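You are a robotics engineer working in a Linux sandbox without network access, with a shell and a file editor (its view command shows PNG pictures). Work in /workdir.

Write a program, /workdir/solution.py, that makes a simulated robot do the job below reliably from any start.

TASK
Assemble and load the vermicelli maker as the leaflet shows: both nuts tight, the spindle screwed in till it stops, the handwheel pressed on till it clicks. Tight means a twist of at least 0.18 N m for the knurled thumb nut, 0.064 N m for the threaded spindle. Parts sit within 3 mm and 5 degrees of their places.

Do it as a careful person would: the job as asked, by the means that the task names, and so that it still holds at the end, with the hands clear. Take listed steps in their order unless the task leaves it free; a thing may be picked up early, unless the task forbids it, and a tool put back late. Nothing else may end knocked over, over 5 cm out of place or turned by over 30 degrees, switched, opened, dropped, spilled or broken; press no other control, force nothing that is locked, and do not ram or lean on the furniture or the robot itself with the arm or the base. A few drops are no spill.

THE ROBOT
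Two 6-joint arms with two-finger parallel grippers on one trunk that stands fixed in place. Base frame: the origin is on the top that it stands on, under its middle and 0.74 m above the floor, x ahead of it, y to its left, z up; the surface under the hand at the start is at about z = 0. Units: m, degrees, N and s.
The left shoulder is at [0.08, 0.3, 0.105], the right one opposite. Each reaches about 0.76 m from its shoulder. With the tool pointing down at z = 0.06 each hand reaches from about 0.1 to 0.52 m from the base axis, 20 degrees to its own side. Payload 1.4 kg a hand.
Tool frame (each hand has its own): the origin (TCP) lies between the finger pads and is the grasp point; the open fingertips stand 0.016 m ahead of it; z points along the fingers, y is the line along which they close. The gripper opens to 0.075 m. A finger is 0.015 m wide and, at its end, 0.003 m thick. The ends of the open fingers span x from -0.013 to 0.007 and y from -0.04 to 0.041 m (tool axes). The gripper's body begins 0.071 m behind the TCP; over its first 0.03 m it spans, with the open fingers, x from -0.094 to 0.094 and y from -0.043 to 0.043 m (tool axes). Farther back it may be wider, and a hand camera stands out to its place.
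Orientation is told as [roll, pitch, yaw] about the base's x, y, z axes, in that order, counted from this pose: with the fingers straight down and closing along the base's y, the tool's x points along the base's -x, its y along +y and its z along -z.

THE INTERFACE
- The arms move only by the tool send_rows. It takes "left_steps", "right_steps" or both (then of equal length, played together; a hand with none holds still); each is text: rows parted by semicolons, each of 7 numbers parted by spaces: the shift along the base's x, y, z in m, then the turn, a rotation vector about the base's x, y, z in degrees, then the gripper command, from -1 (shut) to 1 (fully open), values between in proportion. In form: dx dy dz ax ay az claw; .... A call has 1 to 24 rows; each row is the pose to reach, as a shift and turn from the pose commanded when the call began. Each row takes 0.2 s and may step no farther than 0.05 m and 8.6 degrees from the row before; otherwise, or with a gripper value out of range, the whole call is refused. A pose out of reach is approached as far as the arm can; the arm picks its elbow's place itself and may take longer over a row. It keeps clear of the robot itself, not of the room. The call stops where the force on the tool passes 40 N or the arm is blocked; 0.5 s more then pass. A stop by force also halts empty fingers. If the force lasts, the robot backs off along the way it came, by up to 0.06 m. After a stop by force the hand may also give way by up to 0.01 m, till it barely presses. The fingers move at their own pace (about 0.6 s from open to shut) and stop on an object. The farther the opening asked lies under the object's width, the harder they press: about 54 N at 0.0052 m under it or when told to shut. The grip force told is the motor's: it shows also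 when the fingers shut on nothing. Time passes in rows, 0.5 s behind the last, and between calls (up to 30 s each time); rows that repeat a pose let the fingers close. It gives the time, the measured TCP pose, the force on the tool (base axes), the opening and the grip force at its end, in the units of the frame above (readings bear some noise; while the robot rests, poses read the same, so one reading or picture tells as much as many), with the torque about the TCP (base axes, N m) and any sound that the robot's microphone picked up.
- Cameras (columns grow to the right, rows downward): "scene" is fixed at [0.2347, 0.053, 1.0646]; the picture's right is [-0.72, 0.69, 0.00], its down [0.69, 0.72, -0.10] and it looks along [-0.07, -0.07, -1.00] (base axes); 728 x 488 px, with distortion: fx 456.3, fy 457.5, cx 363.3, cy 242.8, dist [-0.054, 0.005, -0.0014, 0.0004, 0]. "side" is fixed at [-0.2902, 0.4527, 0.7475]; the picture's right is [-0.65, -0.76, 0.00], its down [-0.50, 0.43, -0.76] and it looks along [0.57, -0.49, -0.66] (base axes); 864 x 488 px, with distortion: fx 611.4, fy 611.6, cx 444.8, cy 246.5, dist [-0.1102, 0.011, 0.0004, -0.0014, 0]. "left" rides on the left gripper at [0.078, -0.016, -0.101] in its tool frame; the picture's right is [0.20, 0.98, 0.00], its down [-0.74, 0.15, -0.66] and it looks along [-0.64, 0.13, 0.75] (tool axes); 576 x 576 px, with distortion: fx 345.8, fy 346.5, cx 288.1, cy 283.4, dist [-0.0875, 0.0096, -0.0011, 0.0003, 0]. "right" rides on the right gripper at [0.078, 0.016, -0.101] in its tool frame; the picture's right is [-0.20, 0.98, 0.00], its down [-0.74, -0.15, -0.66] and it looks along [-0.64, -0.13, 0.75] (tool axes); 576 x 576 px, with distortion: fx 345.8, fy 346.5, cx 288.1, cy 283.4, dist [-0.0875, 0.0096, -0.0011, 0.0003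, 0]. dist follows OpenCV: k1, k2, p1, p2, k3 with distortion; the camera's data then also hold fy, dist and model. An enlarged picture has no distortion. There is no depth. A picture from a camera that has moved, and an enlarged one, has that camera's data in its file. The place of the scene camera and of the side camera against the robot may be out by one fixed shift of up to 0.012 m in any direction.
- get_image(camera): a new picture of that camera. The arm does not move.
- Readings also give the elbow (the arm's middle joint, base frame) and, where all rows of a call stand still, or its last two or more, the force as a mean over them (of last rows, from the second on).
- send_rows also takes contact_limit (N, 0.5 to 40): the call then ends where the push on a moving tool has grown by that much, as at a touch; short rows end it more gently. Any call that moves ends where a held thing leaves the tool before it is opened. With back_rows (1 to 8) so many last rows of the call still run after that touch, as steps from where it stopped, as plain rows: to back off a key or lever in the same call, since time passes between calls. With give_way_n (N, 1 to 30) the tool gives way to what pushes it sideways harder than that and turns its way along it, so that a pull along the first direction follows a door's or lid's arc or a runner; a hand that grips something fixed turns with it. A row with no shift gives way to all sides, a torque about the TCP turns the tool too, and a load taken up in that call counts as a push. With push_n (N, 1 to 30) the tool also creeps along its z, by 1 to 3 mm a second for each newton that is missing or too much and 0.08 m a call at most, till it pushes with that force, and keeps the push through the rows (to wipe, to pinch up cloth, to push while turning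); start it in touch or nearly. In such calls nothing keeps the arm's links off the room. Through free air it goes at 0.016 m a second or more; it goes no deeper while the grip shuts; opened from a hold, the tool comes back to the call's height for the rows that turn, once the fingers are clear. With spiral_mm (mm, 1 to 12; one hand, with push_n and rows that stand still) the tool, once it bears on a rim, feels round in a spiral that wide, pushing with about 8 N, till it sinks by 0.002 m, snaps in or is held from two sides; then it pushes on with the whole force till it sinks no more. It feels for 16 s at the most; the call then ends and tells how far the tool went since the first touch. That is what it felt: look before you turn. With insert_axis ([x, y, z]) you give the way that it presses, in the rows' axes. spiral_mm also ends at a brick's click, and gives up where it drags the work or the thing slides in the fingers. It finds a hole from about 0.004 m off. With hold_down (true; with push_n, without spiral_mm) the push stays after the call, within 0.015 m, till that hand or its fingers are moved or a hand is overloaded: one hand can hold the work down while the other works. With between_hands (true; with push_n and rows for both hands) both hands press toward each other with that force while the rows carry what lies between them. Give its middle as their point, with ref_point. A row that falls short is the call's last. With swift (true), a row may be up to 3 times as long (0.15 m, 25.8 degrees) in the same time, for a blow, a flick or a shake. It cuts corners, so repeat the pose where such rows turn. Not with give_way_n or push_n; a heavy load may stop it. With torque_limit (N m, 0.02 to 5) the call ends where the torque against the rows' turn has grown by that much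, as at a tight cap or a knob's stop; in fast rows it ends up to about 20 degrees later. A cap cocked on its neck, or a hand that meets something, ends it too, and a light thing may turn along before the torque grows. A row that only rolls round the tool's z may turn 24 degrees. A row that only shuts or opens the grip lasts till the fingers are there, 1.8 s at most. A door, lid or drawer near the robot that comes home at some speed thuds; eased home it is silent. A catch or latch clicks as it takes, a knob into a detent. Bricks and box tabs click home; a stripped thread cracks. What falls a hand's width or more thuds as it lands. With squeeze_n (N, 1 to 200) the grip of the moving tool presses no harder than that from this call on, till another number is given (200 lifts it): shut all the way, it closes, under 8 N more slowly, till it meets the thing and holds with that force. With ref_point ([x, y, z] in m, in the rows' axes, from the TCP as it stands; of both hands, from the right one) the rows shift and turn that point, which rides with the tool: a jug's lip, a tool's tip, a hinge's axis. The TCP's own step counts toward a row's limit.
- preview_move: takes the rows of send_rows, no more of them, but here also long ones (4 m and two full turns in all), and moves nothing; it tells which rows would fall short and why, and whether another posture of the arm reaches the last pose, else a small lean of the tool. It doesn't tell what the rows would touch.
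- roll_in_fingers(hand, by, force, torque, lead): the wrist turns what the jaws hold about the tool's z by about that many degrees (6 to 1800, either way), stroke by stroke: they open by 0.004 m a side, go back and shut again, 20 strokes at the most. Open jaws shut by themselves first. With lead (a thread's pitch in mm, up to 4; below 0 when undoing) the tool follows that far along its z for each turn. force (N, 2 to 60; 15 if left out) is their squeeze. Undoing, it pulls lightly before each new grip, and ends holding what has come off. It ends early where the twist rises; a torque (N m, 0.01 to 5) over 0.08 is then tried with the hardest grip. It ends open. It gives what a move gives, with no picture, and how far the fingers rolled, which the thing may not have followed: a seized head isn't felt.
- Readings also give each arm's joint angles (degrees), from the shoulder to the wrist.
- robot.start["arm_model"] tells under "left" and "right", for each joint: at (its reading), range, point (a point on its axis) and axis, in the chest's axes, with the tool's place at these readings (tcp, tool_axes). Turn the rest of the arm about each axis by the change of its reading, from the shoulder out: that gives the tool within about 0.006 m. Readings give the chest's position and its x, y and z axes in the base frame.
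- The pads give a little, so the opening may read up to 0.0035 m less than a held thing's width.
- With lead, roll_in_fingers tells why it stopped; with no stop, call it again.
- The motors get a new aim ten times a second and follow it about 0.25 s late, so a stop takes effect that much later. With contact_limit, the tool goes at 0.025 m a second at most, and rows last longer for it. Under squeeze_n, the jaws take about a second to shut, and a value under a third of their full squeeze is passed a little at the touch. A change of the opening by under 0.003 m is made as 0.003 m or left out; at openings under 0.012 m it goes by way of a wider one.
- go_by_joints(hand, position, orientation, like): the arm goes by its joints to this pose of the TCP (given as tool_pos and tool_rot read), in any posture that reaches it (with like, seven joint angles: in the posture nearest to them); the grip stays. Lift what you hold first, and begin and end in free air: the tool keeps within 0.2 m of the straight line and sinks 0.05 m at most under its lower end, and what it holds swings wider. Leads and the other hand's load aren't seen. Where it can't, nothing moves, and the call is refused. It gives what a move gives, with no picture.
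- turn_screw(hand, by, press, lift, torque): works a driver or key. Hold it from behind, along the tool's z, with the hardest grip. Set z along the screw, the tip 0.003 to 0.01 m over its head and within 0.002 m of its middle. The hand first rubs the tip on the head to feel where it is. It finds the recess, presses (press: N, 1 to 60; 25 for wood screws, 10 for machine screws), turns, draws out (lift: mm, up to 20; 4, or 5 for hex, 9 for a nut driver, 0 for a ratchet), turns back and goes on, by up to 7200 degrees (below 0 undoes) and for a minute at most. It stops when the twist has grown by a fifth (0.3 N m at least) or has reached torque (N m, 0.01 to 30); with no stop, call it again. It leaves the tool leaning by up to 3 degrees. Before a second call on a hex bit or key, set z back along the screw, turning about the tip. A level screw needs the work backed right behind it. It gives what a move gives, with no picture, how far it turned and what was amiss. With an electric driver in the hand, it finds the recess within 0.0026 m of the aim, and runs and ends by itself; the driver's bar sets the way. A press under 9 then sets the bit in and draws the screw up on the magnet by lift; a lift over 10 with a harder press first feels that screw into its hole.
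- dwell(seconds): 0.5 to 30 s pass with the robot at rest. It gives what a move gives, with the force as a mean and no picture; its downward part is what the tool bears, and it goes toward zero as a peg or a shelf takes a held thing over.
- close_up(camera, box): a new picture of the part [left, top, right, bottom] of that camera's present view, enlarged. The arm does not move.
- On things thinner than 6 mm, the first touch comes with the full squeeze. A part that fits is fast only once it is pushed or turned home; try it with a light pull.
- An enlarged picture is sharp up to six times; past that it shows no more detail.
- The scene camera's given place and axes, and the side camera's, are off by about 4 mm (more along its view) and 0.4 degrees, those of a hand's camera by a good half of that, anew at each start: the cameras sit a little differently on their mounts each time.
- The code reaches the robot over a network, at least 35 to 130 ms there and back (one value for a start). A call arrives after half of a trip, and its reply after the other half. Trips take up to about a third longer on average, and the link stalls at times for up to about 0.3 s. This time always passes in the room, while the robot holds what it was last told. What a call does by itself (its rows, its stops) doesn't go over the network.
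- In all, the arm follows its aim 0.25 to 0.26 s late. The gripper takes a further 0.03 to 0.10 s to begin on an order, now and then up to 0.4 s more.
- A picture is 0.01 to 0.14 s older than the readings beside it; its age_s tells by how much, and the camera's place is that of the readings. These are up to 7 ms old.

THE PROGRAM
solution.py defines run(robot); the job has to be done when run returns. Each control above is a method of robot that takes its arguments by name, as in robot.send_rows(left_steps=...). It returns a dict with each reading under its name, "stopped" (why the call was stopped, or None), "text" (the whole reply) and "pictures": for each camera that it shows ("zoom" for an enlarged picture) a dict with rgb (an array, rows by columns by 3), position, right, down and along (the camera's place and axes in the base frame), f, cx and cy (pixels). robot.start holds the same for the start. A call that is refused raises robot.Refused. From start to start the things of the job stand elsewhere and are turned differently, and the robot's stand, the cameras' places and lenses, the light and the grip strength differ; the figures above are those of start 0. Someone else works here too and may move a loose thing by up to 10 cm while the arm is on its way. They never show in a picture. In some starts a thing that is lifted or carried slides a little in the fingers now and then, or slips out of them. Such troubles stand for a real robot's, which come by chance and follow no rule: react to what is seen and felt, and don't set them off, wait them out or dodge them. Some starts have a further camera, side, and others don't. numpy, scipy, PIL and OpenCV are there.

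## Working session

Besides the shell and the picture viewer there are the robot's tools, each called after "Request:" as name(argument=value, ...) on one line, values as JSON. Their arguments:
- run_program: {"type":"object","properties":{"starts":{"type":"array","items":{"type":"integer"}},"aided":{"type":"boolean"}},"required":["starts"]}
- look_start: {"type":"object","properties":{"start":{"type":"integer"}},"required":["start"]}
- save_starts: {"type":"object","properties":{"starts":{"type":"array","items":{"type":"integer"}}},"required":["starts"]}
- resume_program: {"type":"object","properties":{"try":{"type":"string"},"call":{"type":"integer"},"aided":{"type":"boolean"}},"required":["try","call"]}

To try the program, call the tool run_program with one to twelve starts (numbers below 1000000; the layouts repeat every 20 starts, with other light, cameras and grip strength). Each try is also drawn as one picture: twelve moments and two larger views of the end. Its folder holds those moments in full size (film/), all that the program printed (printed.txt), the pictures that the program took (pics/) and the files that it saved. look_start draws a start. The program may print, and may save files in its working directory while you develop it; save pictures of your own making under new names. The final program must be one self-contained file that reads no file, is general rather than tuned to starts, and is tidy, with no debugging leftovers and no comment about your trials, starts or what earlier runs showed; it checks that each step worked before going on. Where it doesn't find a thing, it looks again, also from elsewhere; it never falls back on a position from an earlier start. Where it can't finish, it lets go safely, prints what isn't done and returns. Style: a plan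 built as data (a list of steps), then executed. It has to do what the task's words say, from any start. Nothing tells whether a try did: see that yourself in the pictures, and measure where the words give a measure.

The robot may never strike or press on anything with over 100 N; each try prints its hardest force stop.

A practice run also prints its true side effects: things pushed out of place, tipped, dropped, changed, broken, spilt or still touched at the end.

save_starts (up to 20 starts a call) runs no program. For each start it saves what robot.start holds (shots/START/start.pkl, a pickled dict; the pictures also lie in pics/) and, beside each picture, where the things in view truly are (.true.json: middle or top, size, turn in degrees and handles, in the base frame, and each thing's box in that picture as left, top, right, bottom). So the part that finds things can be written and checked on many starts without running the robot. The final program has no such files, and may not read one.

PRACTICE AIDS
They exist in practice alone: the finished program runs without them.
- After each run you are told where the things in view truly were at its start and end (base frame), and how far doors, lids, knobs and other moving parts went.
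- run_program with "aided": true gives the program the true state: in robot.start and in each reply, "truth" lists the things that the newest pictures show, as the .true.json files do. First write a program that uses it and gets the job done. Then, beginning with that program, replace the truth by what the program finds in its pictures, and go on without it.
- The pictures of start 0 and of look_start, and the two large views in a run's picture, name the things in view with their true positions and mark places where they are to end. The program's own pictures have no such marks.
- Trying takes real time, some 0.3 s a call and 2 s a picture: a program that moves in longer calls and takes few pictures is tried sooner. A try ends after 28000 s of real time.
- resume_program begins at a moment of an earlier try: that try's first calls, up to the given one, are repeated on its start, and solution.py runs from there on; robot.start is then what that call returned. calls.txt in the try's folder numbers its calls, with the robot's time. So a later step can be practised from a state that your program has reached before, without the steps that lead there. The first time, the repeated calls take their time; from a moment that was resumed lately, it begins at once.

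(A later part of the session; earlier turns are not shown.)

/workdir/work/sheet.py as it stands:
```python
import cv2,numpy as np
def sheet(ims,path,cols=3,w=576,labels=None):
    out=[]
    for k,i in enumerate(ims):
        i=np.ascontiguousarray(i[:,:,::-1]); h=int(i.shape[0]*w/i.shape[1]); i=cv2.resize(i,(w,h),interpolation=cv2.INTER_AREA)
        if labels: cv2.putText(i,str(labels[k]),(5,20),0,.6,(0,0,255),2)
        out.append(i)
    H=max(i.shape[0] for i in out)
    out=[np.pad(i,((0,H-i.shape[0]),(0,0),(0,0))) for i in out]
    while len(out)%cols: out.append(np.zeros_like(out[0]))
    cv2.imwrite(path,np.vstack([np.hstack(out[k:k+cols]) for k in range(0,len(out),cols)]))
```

```bash
cd /workdir/runs; awk '/STEP lay dough/{f=1} f' 025_start75/log.txt | grep -vE "review|near |wide " | head -30 | cut -c1-150; echo; awk '/STEP lay right nut/{f=1} f' 025_start64/log.txt | grep -vE "review|near |wide |hold " | head -100 | cut -c1-130
```

```text
[174 287s] STEP lay dough
[178 287s]   hold left 0.046 90 11.6 12.0
[178 287s]   hold left 0.046 80 10.4 12.4
[178 287s]   hold left 0.046 70 16.8 12.2
[178 287s]   hold left 0.046 60 17.2 10.0
[178 287s]   hold left 0.046 50 17.2 7.1
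[178 287s]   hold left 0.046 70 13.1 8.9
[178 287s]   hold left 0.046 80 14.6 9.1
[178 287s]   hold left 0.033 90 11.7 12.0
[178 287s]   hold left 0.033 80 10.6 12.4
[178 287s]   hold left 0.033 70 16.5 12.4
[178 287s]   hold left 0.033 60 17.2 10.1
[178 287s]   hold left 0.033 50 17.2 7.4
[178 287s]   hold left 0.033 70 12.5 8.9
[182 304s]   see dough 0.76 248 [ 0.3  0.7 -2.3  0.6  0.   0.5] z 19.2 tilt 89.9
[182 304s]   worth 16.5 16.6
[184 306s]   see dough 0.74 303 [-1.9 -2.  -0.2  0.1  0.  -0.2] z 19.0 tilt 89.8
[190 328s]   gap 34.0 7.8 [ 0.3 -0.7  5.9 -0.3 -0.4  0.1]
[192 330s]   load dough 0.59 278 [ 4.5  0.1  2.3 -0.9 -0.2  0.3] gap 34.0
lay the dough: no free way for the left arm
[194 340s] TROUBLE no free way for the left arm
[195 340s]   load dough 0.62 272 [ 0.1 -0.3 -1.1 -2.  -0.6  1.1] gap 34.0
lay the dough: the left hand can't reach that far
[195 340s] TROUBLE the left hand can't reach that far
[196 340s]   load dough 0.59 275 [-0.1  0.3  1.3 -0.7  0.7  0.1] gap 34.0
lay the dough: the left hand can't reach that far
[196 340s] TROUBLE the left hand can't reach that far
[197 340s]   load dough 0.6 279 [ 0.1 -0.1 -0.4 -1.1 -0.2  0.3] gap 34.0
lay the dough: the left hand can't reach that far
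[197 340s] TROUBLE the left hand can't reach that far

[300 521s] STEP lay right nut
[305 534s]   see nut 0.79 178 [-3.8 -3.3  2.4  0.8  0.8 -0. ] z 10.6 tilt 0.3
[305 534s]   worth 12.4 15.2
[307 536s]   see nut 0.79 205 [-0.2  0.2 -1.2 -0.1 -0.1  0. ] z 9.3 tilt 0.4
[312 552s]   gap 25.1 52.0 [ 1.5 -0.3  2.1 -0.3 -0.4 -0.1]
[314 554s]   load nut 0.84 144 [ 2.2  0.2  2.4  0.1  0.4 -0. ] gap 25.1
[318 568s]   load nut 0.81 144 [-0.   0.1  0.  -0.2 -0.   0. ] gap 25.1
[322 568s]   part 0.54 218 [ 0.8  0.4 -0.7 -0.  -0.6 -0. ] at [ 1.4 -1.5 19. ] tilt 2.1
[322 568s]   part 0.51 230 [-1.2 -1.   1.2 -0.9  0.4 -0. ] at [-0.6 -2.9 21. ] tilt 0.9
[326 579s]   part 0.54 210 [-0.   0.2 -0.1  0.4  0.1 -0. ] at [0.1 1.3 4.1] tilt 0.4
[326 579s]   part 0.58 211 [-0.7 -0.3  0.6 -0.   0.6 -0. ] at [-0.6  0.8  4.8] tilt 0.6
[327 583s]   lowered [-0.1  0.8  5.6  1.1 -0.8  0. ] [0.0, -0.1, 3.2]
[329 594s]   felt [ 0.4  0.1  2.7  0.4 -0.3  0. ] [-0.3, 0.7, 5.7]
[331 594s]   part 0.57 209 [-0.2 -0.1  0.2 -0.1  0.1  0. ] at [0.5 0.6 2.1] tilt 0.4
[331 594s]   part 0.48 201 [ 2.5  0.5 -2.4 -2.1 -2.4 -0. ] at [ 3.2  1.2 -0.5] tilt 3.2
[334 598s]   part 0.57 205 [ 0.7  0.5 -0.7  0.4 -0.4 -0. ] at [ 0.8 -0.1  4.4] tilt 0.7
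[334 598s]   part 0.52 208 [ 1.7  1.2 -2.8 -0.5  1.   0. ] at [1.9 0.6 2.2] tilt 1.1
[335 603s]   lowered [ 1.2  0.1  4.5  0.5 -0.8 -0.2] [-0.4, 0.3, 2.0]
[337 613s]   felt [ 0.6  0.2  1.6  0.3 -0.5  0.1] [0.2, -1.7, 1.4]
[339 613s]   part 0.53 207 [ 0.9  0.6 -1.9 -0.9  1.6 -0. ] at [ 2.6  0.2 -0.8] tilt 1.2
[339 613s]   part 0.53 207 [ 0.9  0.6 -1.9 -0.9  1.6 -0. ] at [ 2.6  0.2 -0.8] tilt 1.2
[342 618s]   part 0.52 214 [-0.   0.1 -0.2 -0.   0.4 -0. ] at [0.8 0.6 3.8] tilt 1.9
[342 618s]   part 0.56 208 [-1.  -0.7  2.1  0.7 -1.3  0. ] at [-0.3 -0.2  6.1] tilt 0.1
[343 623s]   lowered [-0.1  1.4  5.2  0.5 -0.4  0.2] [1.9, 0.3, 5.3]
[345 634s]   felt [ 0.1  0.3  2.2  0.4 -0.4 -0.2] [0.5, 1.2, 3.7]
[347 634s]   part 0.56 202 [ 0.   0.1 -0.   0.1  0.   0. ] at [0.4 0.7 1.3] tilt 0.6
[347 634s]   part 0.57 208 [-0.6 -0.4  0.7 -0.4  0.3 -0. ] at [-0.3  0.2  2. ] tilt 0.1
[350 638s]   part 0.56 207 [ 0.6  0.5 -0.6  0.4 -0.3 -0. ] at [-0.6  0.2  3.9] tilt 0.4
[350 638s]   part 0.52 213 [ 1.7  1.2 -2.8 -0.3  1.1  0. ] at [0.5 1.  1.8] tilt 1.2
[351 643s]   lowered [-0.3  0.5  4.9  0.5 -0.4 -0.2] [0.1, 0.2, 4.1]
[353 653s]   felt [ 0.8 -0.8  2.1 -0.1 -0.6 -0.2] [0.7, 0.1, 1.2]
[355 653s]   part 0.51 206 [ 1.   0.6 -2.  -0.8  1.3 -0. ] at [ 2.8 -0.6 -0.7] tilt 1.1
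[355 653s]   part 0.51 206 [ 1.   0.6 -2.  -0.8  1.2 -0. ] at [ 2.8 -0.6 -0.7] tilt 1.1
[358 658s]   part 0.52 210 [-0.   0.  -0.2 -0.1  0.6 -0. ] at [ 1.1 -0.6  4.2] tilt 1.7
[358 658s]   part 0.55 210 [-0.9 -0.7  2.   0.6 -1.3  0. ] at [ 0.2 -1.3  6.4] tilt 0.7
[361 663s]   part 0.57 211 [ 0.   0.1 -0.   0.1  0.   0. ] at [-0.6  1.2  5.1] tilt 0.1
[361 663s]   part 0.53 220 [-1.6 -1.   1.6 -0.6  1.   0. ] at [-2.2  0.1  6.7] tilt 1.1
[364 669s]   part 0.58 209 [-0.   0.  -0.   0.1  0.1 -0. ] at [ 0.2 -0.2  4.7] tilt 0.1
[364 669s]   part 0.59 213 [-0.8 -0.5  0.8 -0.3  0.4 -0. ] at [-0.5 -0.8  5.5] tilt 0.6
lay the right nut: it does not go in
[364 669s] TROUBLE it does not go in
[365 669s]   load nut 0.83 144 [-0.2 -0.   0.2 -0.  -0.1  0. ] gap 25.1
[379 683s]   stand 0.76 [ 0.3  0.3  0.   0.  -0.  -0.1]
[384 700s]   load nut 0.82 143 [-0.   0.   0.  -0.1 -0.1  0. ] gap 25.1
[388 700s]   part 0.55 206 [ 1.3  0.9 -1.3  0.5 -0.8  0. ] at [ 3.8  1.5 20.9] tilt 1.9
[388 700s]   part 0.54 220 [-0.8 -0.7  0.8 -0.7  0.2 -0. ] at [ 1.6 -0.1 23. ] tilt 0.5
[391 707s]   part 0.6 199 [-0.9 -0.7  0.9 -0.5  0.5  0. ] at [-1.3  0.3  6. ] tilt 0.8
[391 707s]   part 0.58 203 [-1.4 -1.   1.4 -0.7  0.9 -0. ] at [-1.7  0.1  6.5] tilt 1.2
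[394 712s]   part 0.6 199 [-0.1 -0.   0.1 -0.   0.1  0. ] at [-0.6 -0.3  4.6] tilt 0.1
[394 712s]   part 0.52 210 [-1.4 -0.9  1.4 -0.6  0.9 -0. ] at [-1.9 -1.3  5.9] tilt 1.0
[395 717s]   lowered [ 0.2 -0.   4.6  0.7 -0.5  0.1] [1.0, 0.4, 4.8]
[397 727s]   felt [ 0.5 -0.6  2.   0.2 -0.6 -0.1] [1.2, 0.6, 4.3]
[399 727s]   part 0.58 193 [-0.1 -0.1  0.1 -0.1 -0.  -0. ] at [ 0.9 -0.7  1.6] tilt 0.5
[399 727s]   part 0.51 210 [-1.9 -1.3  1.8 -0.9  1.1 -0. ] at [-0.9 -1.9  3.3] tilt 0.9
[402 732s]   part 0.59 194 [ 0.2  0.2 -0.2  0.2 -0.   0. ] at [ 0.4 -1.5  3.7] tilt 0.5
[402 732s]   part 0.52 200 [ 1.4  0.9 -2.7 -1.1  1.5 -0. ] at [ 1.6 -0.7  1.1] tilt 1.5
[406 741s]   part 0.59 198 [-0.1 -0.1  0.1 -0.1  0.  -0. ] at [-0.4  0.2  5.3] tilt 0.1
[406 741s]   part 0.52 209 [-1.4 -0.9  1.4 -0.6  0.9 -0. ] at [-1.6 -0.6  6.5] tilt 1.0
[407 746s]   lowered [-1.9  0.2  1.3 -0.   0.3  0.3] [0.3, 0.7, 1.9]
[409 756s]   felt [-1.5 -0.2 -1.5 -0.2  0.8  0. ] [0.9, 2.4, 2.0]
[411 756s]   part 0.59 193 [ 0.3 -0.1  0.   0.  -1.7  0. ] at [-2.3  0.6 -2.8] tilt 0.9
[411 756s]   part 0.49 196 [ 1.5  0.9 -2.6 -0.9 -0.2  0. ] at [-1.1  1.5 -5.4] tilt 1.2
[412 761s]   lowered [-2.1  0.4  1.3 -0.1  0.   0.1] [-1.8, -0.6, -1.4]
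[414 761s]   part 0.61 195 [ 0.1 -0.   0.  -0.  -0.7  0. ] at [-2.3  0.5 -2.8] tilt 0.7
[415 765s]   lowered [-2.3  0.4  1.6 -0.1  0.2  0.3] [-1.2, 1.4, 0.1]
[417 765s]   part 0.62 195 [ 0.1 -0.   0.  -0.1 -0.9  0. ] at [-2.3  0.4 -2.7] tilt 0.7
[425 771s]   part 0.53 296 [ 1.9  0.6  0.1 -0.3 -2.2  0. ] at [-0.4  1.  -4.2] tilt 2.9
[425 771s] STEP screw right nut
[425 771s]   strokes right 98 -32 20
[433 784s]   part 0.51 311 [-0.2 -0.  -0.2 -0.4  0.7 -0. ] at [-0.5  1.  -0. ] tilt 2.4
[433 784s]   part 0.57 313 [-3.3 -0.6  2.2  0.6  1.9  0. ] at [-3.7  0.4  2.4] tilt 1.0
[435 795s]     stroke 160.6 25.8 [0.14, -0.01, 0.09]
[436 800s]     stroke 160.2 25.8 [0.11, -0.01, 0.1]
[437 806s]     stroke 159.7 25.8 [0.04, 0.04, 0.07]
[438 812s]     stroke 159.3 25.8 [0.1, -0.01, 0.09]
[439 817s]     stroke 158.8 25.8 [0.04, -0.01, 0.09]
[440 823s]     stroke 158.4 25.8 [0.12, -0.09, 0.08]
[441 828s]     stroke 157.9 25.8 [0.08, 0.03, 0.09]
[442 834s]     stroke 157.5 25.8 [0.04, 0.1, 0.08]
[443 840s]     stroke 157.0 25.8 [-0.03, 0.07, 0.07]
[450 844s]   part 0.52 277 [ 0.2  0.1 -0.2 -0.5 -0.5 -0. ] at [-3.5  0.5 -1.9] tilt 1.5
[450 844s]   part 0.6 256 [-2.  -0.7  1.3 -0.4  0.6 -0. ] at [-5.7 -0.3 -0.4] tilt 0.5
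[451 850s]     stroke 157.8 25.8 [-0.05, 0.1, 0.09]
[452 856s]     stroke 157.4 25.8 [0.05, -0.01, 0.06]
[453 861s]     stroke 156.9 25.8 [0.08, 0.01, 0.05]
[454 867s]     stroke 156.5 25.8 [0.07, -0.02, 0.06]
[455 872s]     stroke 156.0 25.8 [0.06, 0.09, 0.08]
[456 878s]     stroke 155.6 25.8 [0.03, 0.17, 0.09]
[457 884s]     stroke 155.1 25.8 [0.06, -0.01, 0.11]
[458 890s]     stroke 154.7 27.5 [0.09, -0.03, 0.11]
[459 896s]     stroke 154.2 27.4 [-0.03, 0.04, 0.18]
[463 900s]   part 0.6 262 [ 1.7  0.6 -1.1  0.3 -0.3  0. ] at [-4.   0.3 -5.5] tilt 0.7
[464 906s]   robot: stopped in row 15 (right hand): the held thing left the tool; the commanded pose is now the measured one
screw the right nut: the right arm was stopped: stopped in row 15 (right hand): the held thing left the tool; the commanded pose i
[464 906s] TROUBLE the right arm was stopped: stopped in row 15 (right hand): the held thing left the tool; the commanded pose is 
[479 918s]   stand 0.72 [-0.7  0.4 -0.   0.  -0.  -0.5]
[479 918s]   strokes right 98 -32 20
[487 937s]   part 0.54 309 [ 0.1 -0.1 -0.  -0.2  0.3 -0. ] at [-3.9  0.2 -5.6] tilt 0.5
[487 937s]   part 0.57 285 [ 3.6  0.8 -2.7 -1.1 -1.2 -0. ] at [-0.4  1.  -8.3] tilt 2.3
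[489 948s]   robot: stopped in row 14 (right hand): the held thing left the tool; the commanded pose is now the measured one
```

```bash
cd /workdir/work; ls ../runs/025_start64/fits | grep -E "^(0322|0326|0331|0433|0450|0463|066)" | head -50; python3 -c "
from dev import *
fs=[f for c in ('0326','0331','0433','0463') for f in sorted(glob.glob(f'/workdir/runs/025_start64/fits/{c}_*part*.jpg'))[:2]]
sheet([cv2.imread(f)[:,:,::-1] for f in fs],'a.png',4,400,[f.split('/')[-1][:-4] for f in fs])"
```

```text
0322_161_nearright_0.jpg
0322_162_partnut.pkl
0322_162_partnut_0.jpg
0322_162_partnut_1.jpg
0322_163_partnut.pkl
0322_163_partnut_0.jpg
0322_163_partnut_1.jpg
0326_165_nearright_0.jpg
0326_166_partnut.pkl
0326_166_partnut_0.jpg
0326_166_partnut_1.jpg
0326_167_partnut.pkl
0326_167_partnut_0.jpg
0326_167_partnut_1.jpg
0331_169_nearright_0.jpg
0331_170_partnut.pkl
0331_170_partnut_0.jpg
0331_170_partnut_1.jpg
0331_171_partnut.pkl
0331_171_partnut_0.jpg
0331_171_partnut_1.jpg
0433_255_nearright_0.jpg
0433_256_partnut.pkl
0433_256_partnut_0.jpg
0433_256_partnut_1.jpg
0433_257_partnut.pkl
0433_257_partnut_0.jpg
0433_257_partnut_1.jpg
0450_262_nearright_0.jpg
0450_263_partnut.pkl
0450_263_partnut_0.jpg
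0450_263_partnut_1.jpg
0450_264_partnut.pkl
0450_264_partnut_0.jpg
0450_264_partnut_1.jpg
0463_266_nearright_0.jpg
0463_267_partnut.pkl
0463_267_partnut_0.jpg
0463_267_partnut_1.jpg
0662_330_nearleft_0.jpg
0663_331_nearright_0.jpg
0663_332_partnut.pkl
0663_332_partnut_0.jpg
0663_332_partnut_1.jpg
0667_333_nearleft_0.jpg
0668_334_nearright_0.jpg
0668_335_partnut.pkl
0668_335_partnut_0.jpg
0668_335_partnut_1.jpg
```

View /workdir/work/a.png

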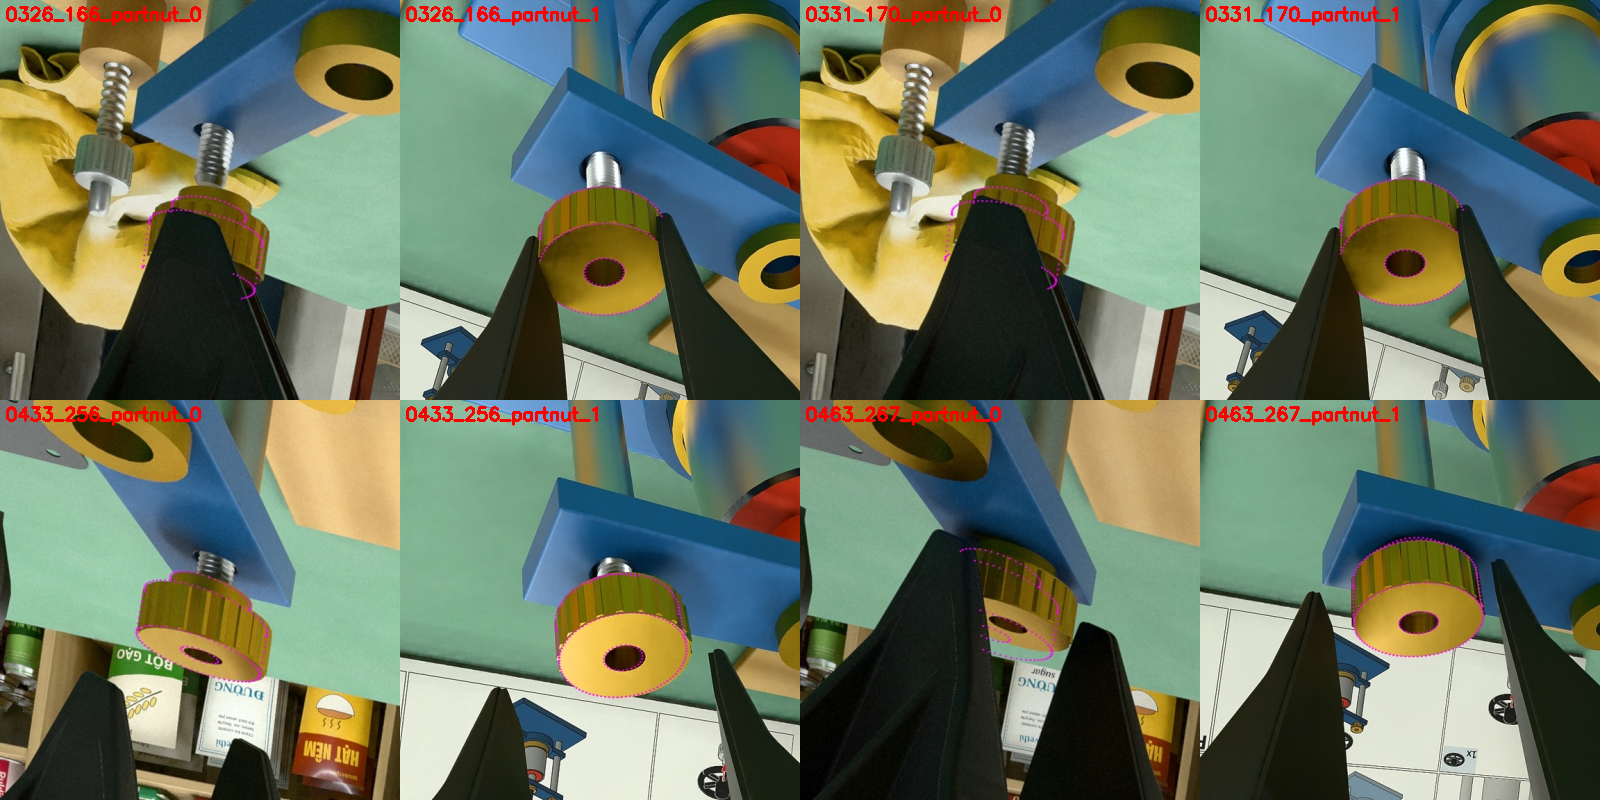

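```bash
cd /workdir/work; grep -E "^\[(29[0-9]|300|319|32[0-6]|43[0-3]) " ../runs/025_start64/log.txt | grep -E "near|wide|part" | cut -c1-130; python3 -c "
from dev import *
fs=[f for c in ('0319','0320','0321','0322','0430','0431','0432','0433') for f in sorted(glob.glob(f'/workdir/runs/025_start64/fits/{c}_*_[nw]*.jpg'))[:2]]
sheet([cv2.imread(f)[:,:,::-1] for f in fs],'a.png',4,480,[f.split('/')[-1][:-4] for f in fs])"
```

```text
[291 510s]   near left 0.62 266 [ 0.   0.4  0.3 -0.   0.   0. ]
[292 510s]   near right 0.73 109 [-0.1 -0.1  0.1 -0.  -0.  -0. ]
[292 510s]   part 0.61 387 [-0.5 -0.  -0.8 -0.2  4.2 -0.4] at [-0.2  1.1 -7.2] tilt 4.5
[294 515s]   near left 0.64 189 [-0.4  0.1  0.1 -0.  -0.  -0. ]
[295 515s]   near right 0.67 145 [-0.3 -0.1  0.3 -0.  -0.1  0.1]
[295 515s]   part 0.66 344 [ 0.1 -0.2  1.5  0.6 -4.1  0.3] at [ -0.8   0.8 -21.6] tilt 3.6
[299 521s]   near left 0.63 388 [-0.   0.1  0.1 -0.   0.1 -0. ]
[300 521s]   near right 0.73 303 [ 0.9 -0.5  0.4 -0.   0.1 -0.1]
[300 521s]   part 0.71 444 [ 0.  -0.  -0.  -0.1  0.3 -0.1] at [ -0.8   0.8 -22. ] tilt 3.3
[319 568s]   wide left 0.73 220 [-1.7 -0.3  2.  -0.8  0.4  0.6]
[320 568s]   near left 0.57 214 [-0.2 -0.1  0.2 -0.   0.1 -0.2]
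[321 568s]   wide right 0.66 626 [-2.   0.2 -1.3 -0.3  0.5  0.6]
[322 568s]   near right 0.51 431 [-0.  -0.5  0.5 -0.1 -0.1  0. ]
[322 568s]   part 0.54 218 [ 0.8  0.4 -0.7 -0.  -0.6 -0. ] at [ 1.4 -1.5 19. ] tilt 2.1
[322 568s]   part 0.51 230 [-1.2 -1.   1.2 -0.9  0.4 -0. ] at [-0.6 -2.9 21. ] tilt 0.9
[325 579s]   near left 0.6 203 [-0.2 -0.2  0.1 -0.   0.  -0. ]
[326 579s]   near right 0.56 417 [ 1.1 -1.   0.8  0.  -0.1 -0.2]
[326 579s]   part 0.54 210 [-0.   0.2 -0.1  0.4  0.1 -0. ] at [0.1 1.3 4.1] tilt 0.4
[326 579s]   part 0.58 211 [-0.7 -0.3  0.6 -0.   0.6 -0. ] at [-0.6  0.8  4.8] tilt 0.6
[430 784s]   wide left 0.66 281 [-0.2 -1.3 -0.7 -0.3 -0.2 -0.4]
[431 784s]   near left 0.46 316 [-0.2 -0.5 -0.3  0.   0.1 -0.1]
[432 784s]   wide right 0.64 674 [ 0.4  0.8 -0.3 -0.1 -0.2  0.7]
[433 784s]   near right 0.51 410 [ 0.6 -0.3 -0.3 -0.1 -0.1  0. ]
[433 784s]   part 0.51 311 [-0.2 -0.  -0.2 -0.4  0.7 -0. ] at [-0.5  1.  -0. ] tilt 2.4
[433 784s]   part 0.57 313 [-3.3 -0.6  2.2  0.6  1.9  0. ] at [-3.7  0.4  2.4] tilt 1.0
```

View /workdir/work/a.png

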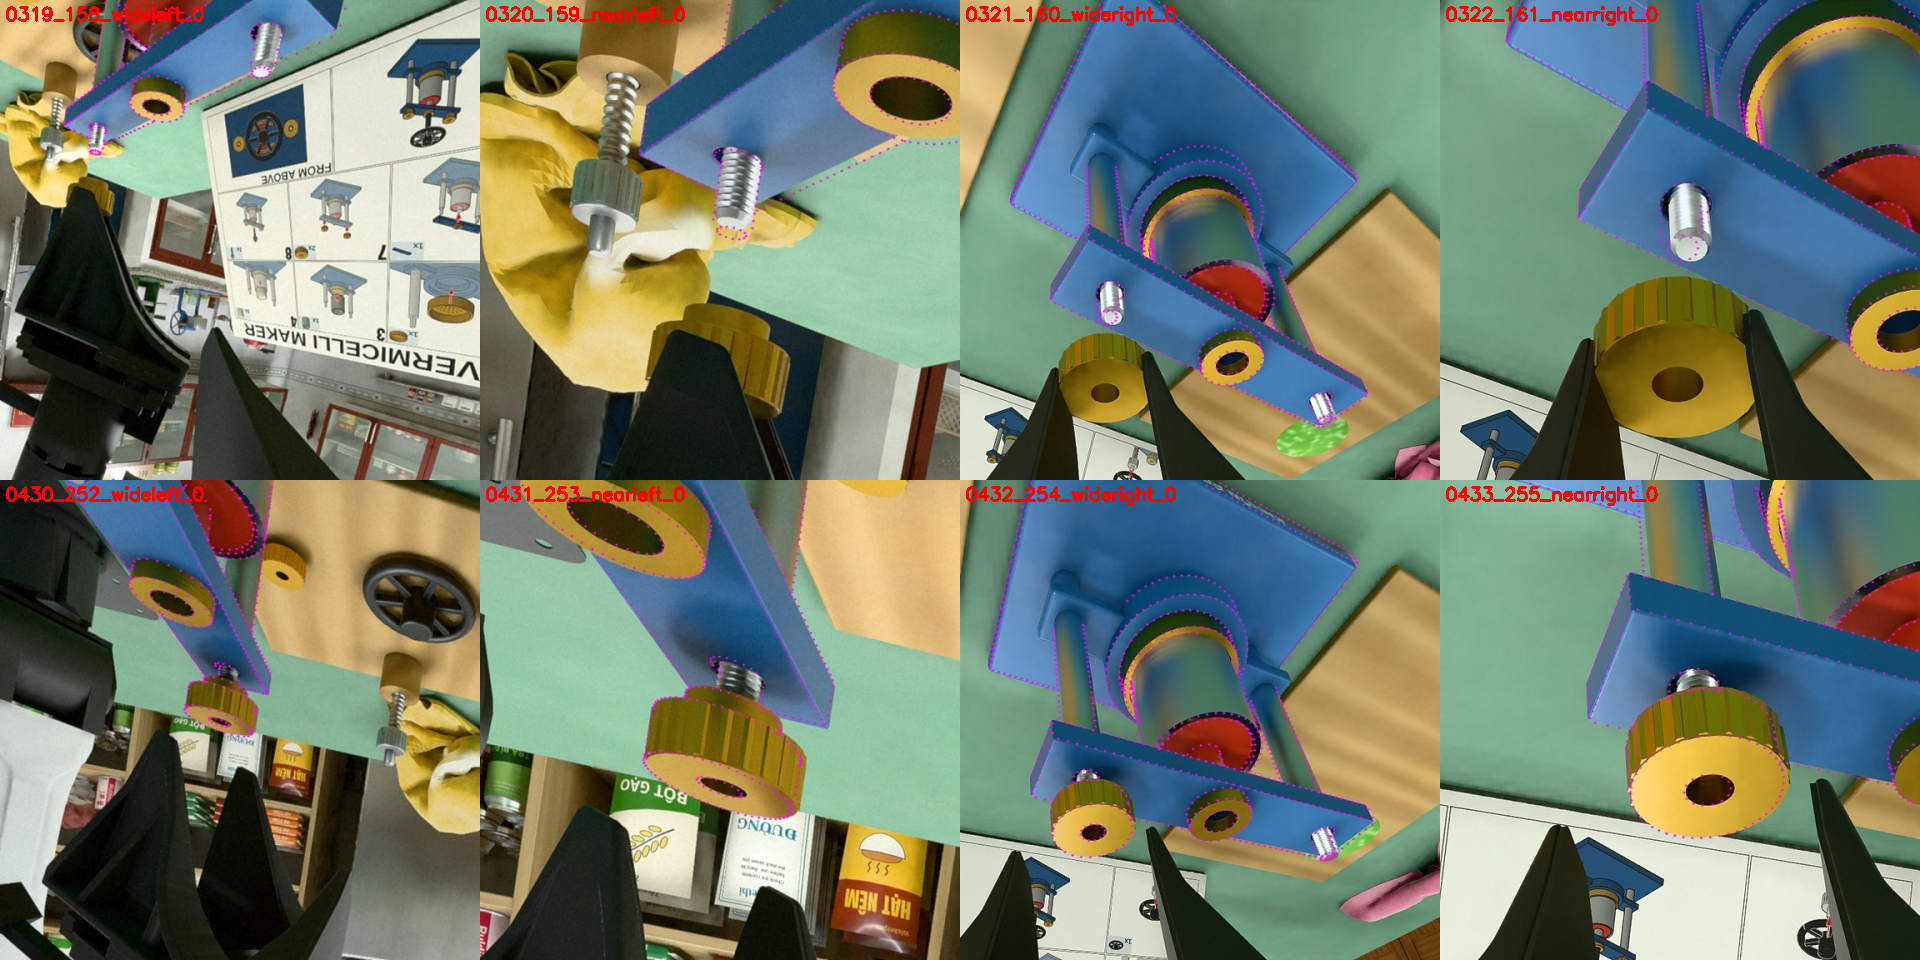

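```bash
cd /workdir/work; for s in 61 62 63 64 65 67 69 70 76; do grep -B1 -E "STEP lay piston|not in its place" ../runs/025_start$s/log.txt | grep part | cut -c1-120; done; python3 -c "
from dev import *
fs=[]
for s,cs in ((61,('0195','0217','0222','0227')),(62,('0264',))):
  for c in cs: fs+=sorted(glob.glob(f'/workdir/runs/025_start{s}/fits/{c}_*part*.jpg'))[:2]
for s in (63,65,69): fs+=sorted(glob.glob(f'/workdir/runs/025_start{s}/fits/*partdough*.jpg'))[-2:]
sheet([cv2.imread(f)[:,:,::-1] for f in fs],'a.png',4,400,[f.split('/')[-3][-2:]+' '+f.split('/')[-1][:-4] for f in fs])"
```

```text
[227 405s]   part 0.33 131 [ 1.4  0.3  1.5 -2.1 -1.2 -0.2] at [  0.2   2.9 -66.5] tilt 4.0
[264 474s]   part 0.27 108 [-0.9 -0.1  0.4  0.6  0.7  0. ] at [  0.3   0.8 -67.6] tilt 3.5
[305 524s]   part 0.79 154 [ 1.6  0.5 -0.2  0.7  0.2 -0. ] at [  1.6   0.5 -68.2] tilt 0.7
[262 441s]   part 0.77 71 [-1.2 -1.3 -0.4 -1.4 -0.6 -0. ] at [  1.4   0.4 -68.4] tilt 1.9
[206 359s]   part 0.83 90 [ 2.5 -3.7 -0.3  0.3 -0.   0. ] at [  2.2  -3.  -68.3] tilt 0.2
[239 456s]   part 0.66 56 [ 0.1  0.2  0.1 -0.5 -0.2 -0. ] at [  2.    0.7 -67.9] tilt 1.0
[426 737s]   part 0.8 94 [-0.9 -0.   0.  -0.4 -0.  -0. ] at [ -1.2   0.9 -68. ] tilt 0.6
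[205 379s]   part 0.66 112 [-0.6 -0.5 -0.1  0.7  0.2 -0. ] at [ -1.7   0.2 -68.1] tilt 0.5
[216 385s]   part 0.85 78 [ 1.5 -0.4 -0.1 -0.7 -0.3 -0. ] at [  0.9   0.1 -68.1] tilt 0.4
[212 401s]   part 0.76 96 [ 0.7 -0.1  0.1 -1.3  0.1  0. ] at [ -0.1   0.6 -67.9] tilt 1.1
```

View /workdir/work/a.png

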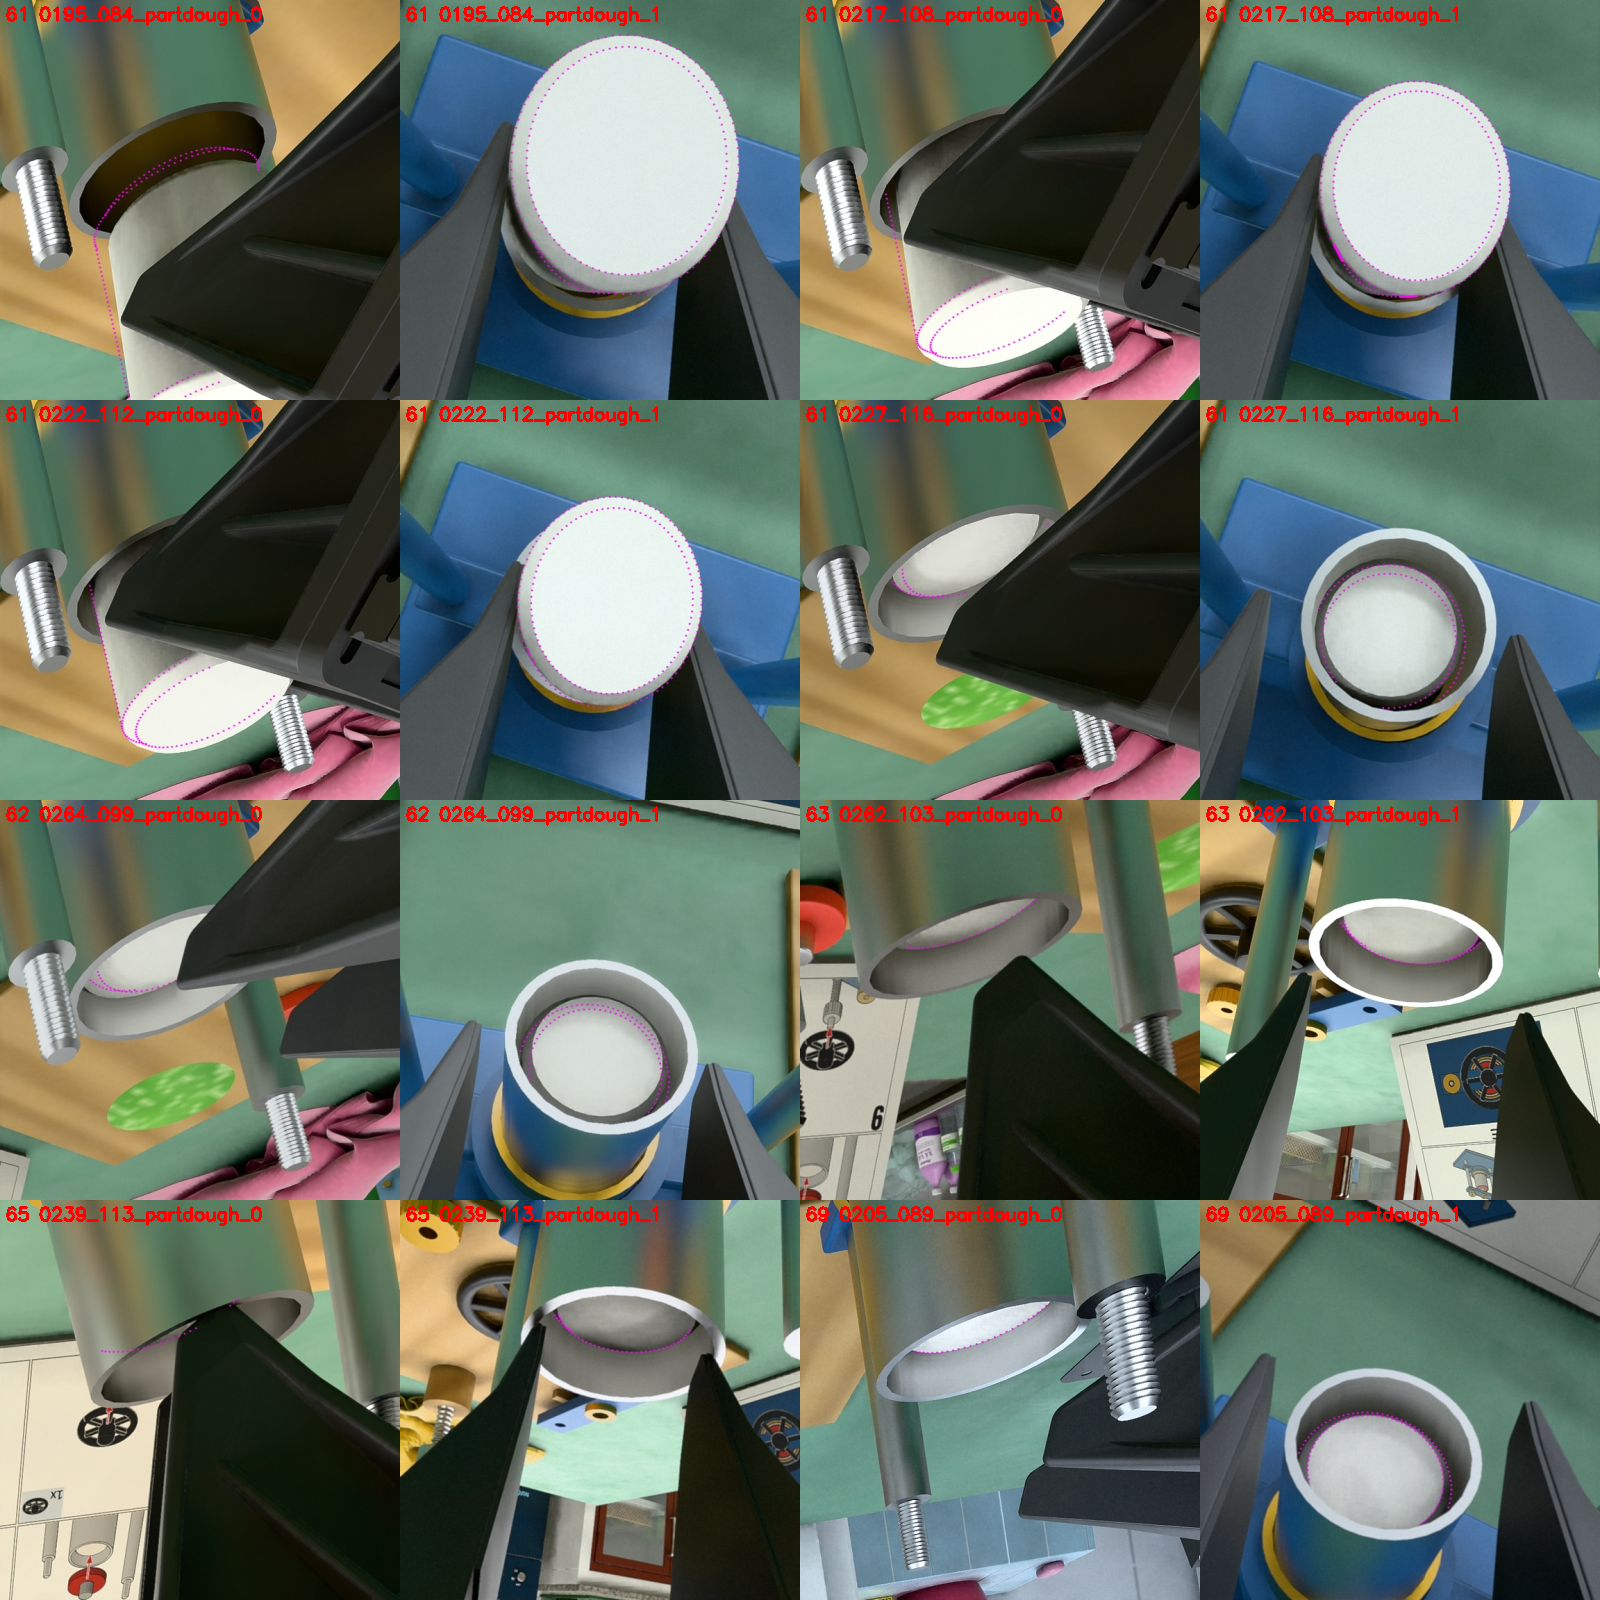

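```bash
cd /workdir/work; python3 -c "
from dev import *
ims=[];names=[]
for s in (61,62,69,75,63,65):
  for pat,k in (('seedough',1),('loaddough',0)):
    f=sorted(glob.glob(f'/workdir/runs/025_start{s}/fits/*{pat}*.jpg'))
    f=f[min(k,len(f)-1)]; ims.append(cv2.imread(f)[:,:,::-1]); names.append(str(s)+' '+f.split('/')[-1][:-4])
sheet(ims,'a.png',4,420,names)"; grep -h "gap .* [0-9]\.[0-9] \[" ../runs/025*/log.txt | cut -c1-80
```

```text
[174 289s]   gap 36.5 4.8 [-0.  -1.2  0.9  0.  -0.1 -0.1]
[209 355s]   gap 37.4 3.1 [ 0.5 -1.   4.   0.2 -0.4 -0.1]
[227 377s]   gap 36.0 5.1 [ 0.8 -0.3  2.5 -0.1 -0.3 -0.2]
[170 286s]   gap 36.1 4.1 [ 0.4 -0.1  1.7 -0.2 -0.2 -0.1]
[205 392s]   gap 35.3 4.5 [-0.4 -0.1  2.  -0.  -0.2  0.1]
[400 693s]   gap 35.9 3.8 [ 0.3  0.1  1.6  0.2 -0.2  0.1]
[174 319s]   gap 36.5 4.9 [ 1.7  0.4  2.1  0.1 -0.3  0. ]
[190 333s]   gap 36.0 4.7 [ 1.9 -0.1  2.3 -0.3 -0.7 -0. ]
[190 328s]   gap 34.0 7.8 [ 0.3 -0.7  5.9 -0.3 -0.4  0.1]
[179 331s]   gap 36.5 4.2 [ 1.7  0.5  3.6  0.2 -0.7  0.1]
```

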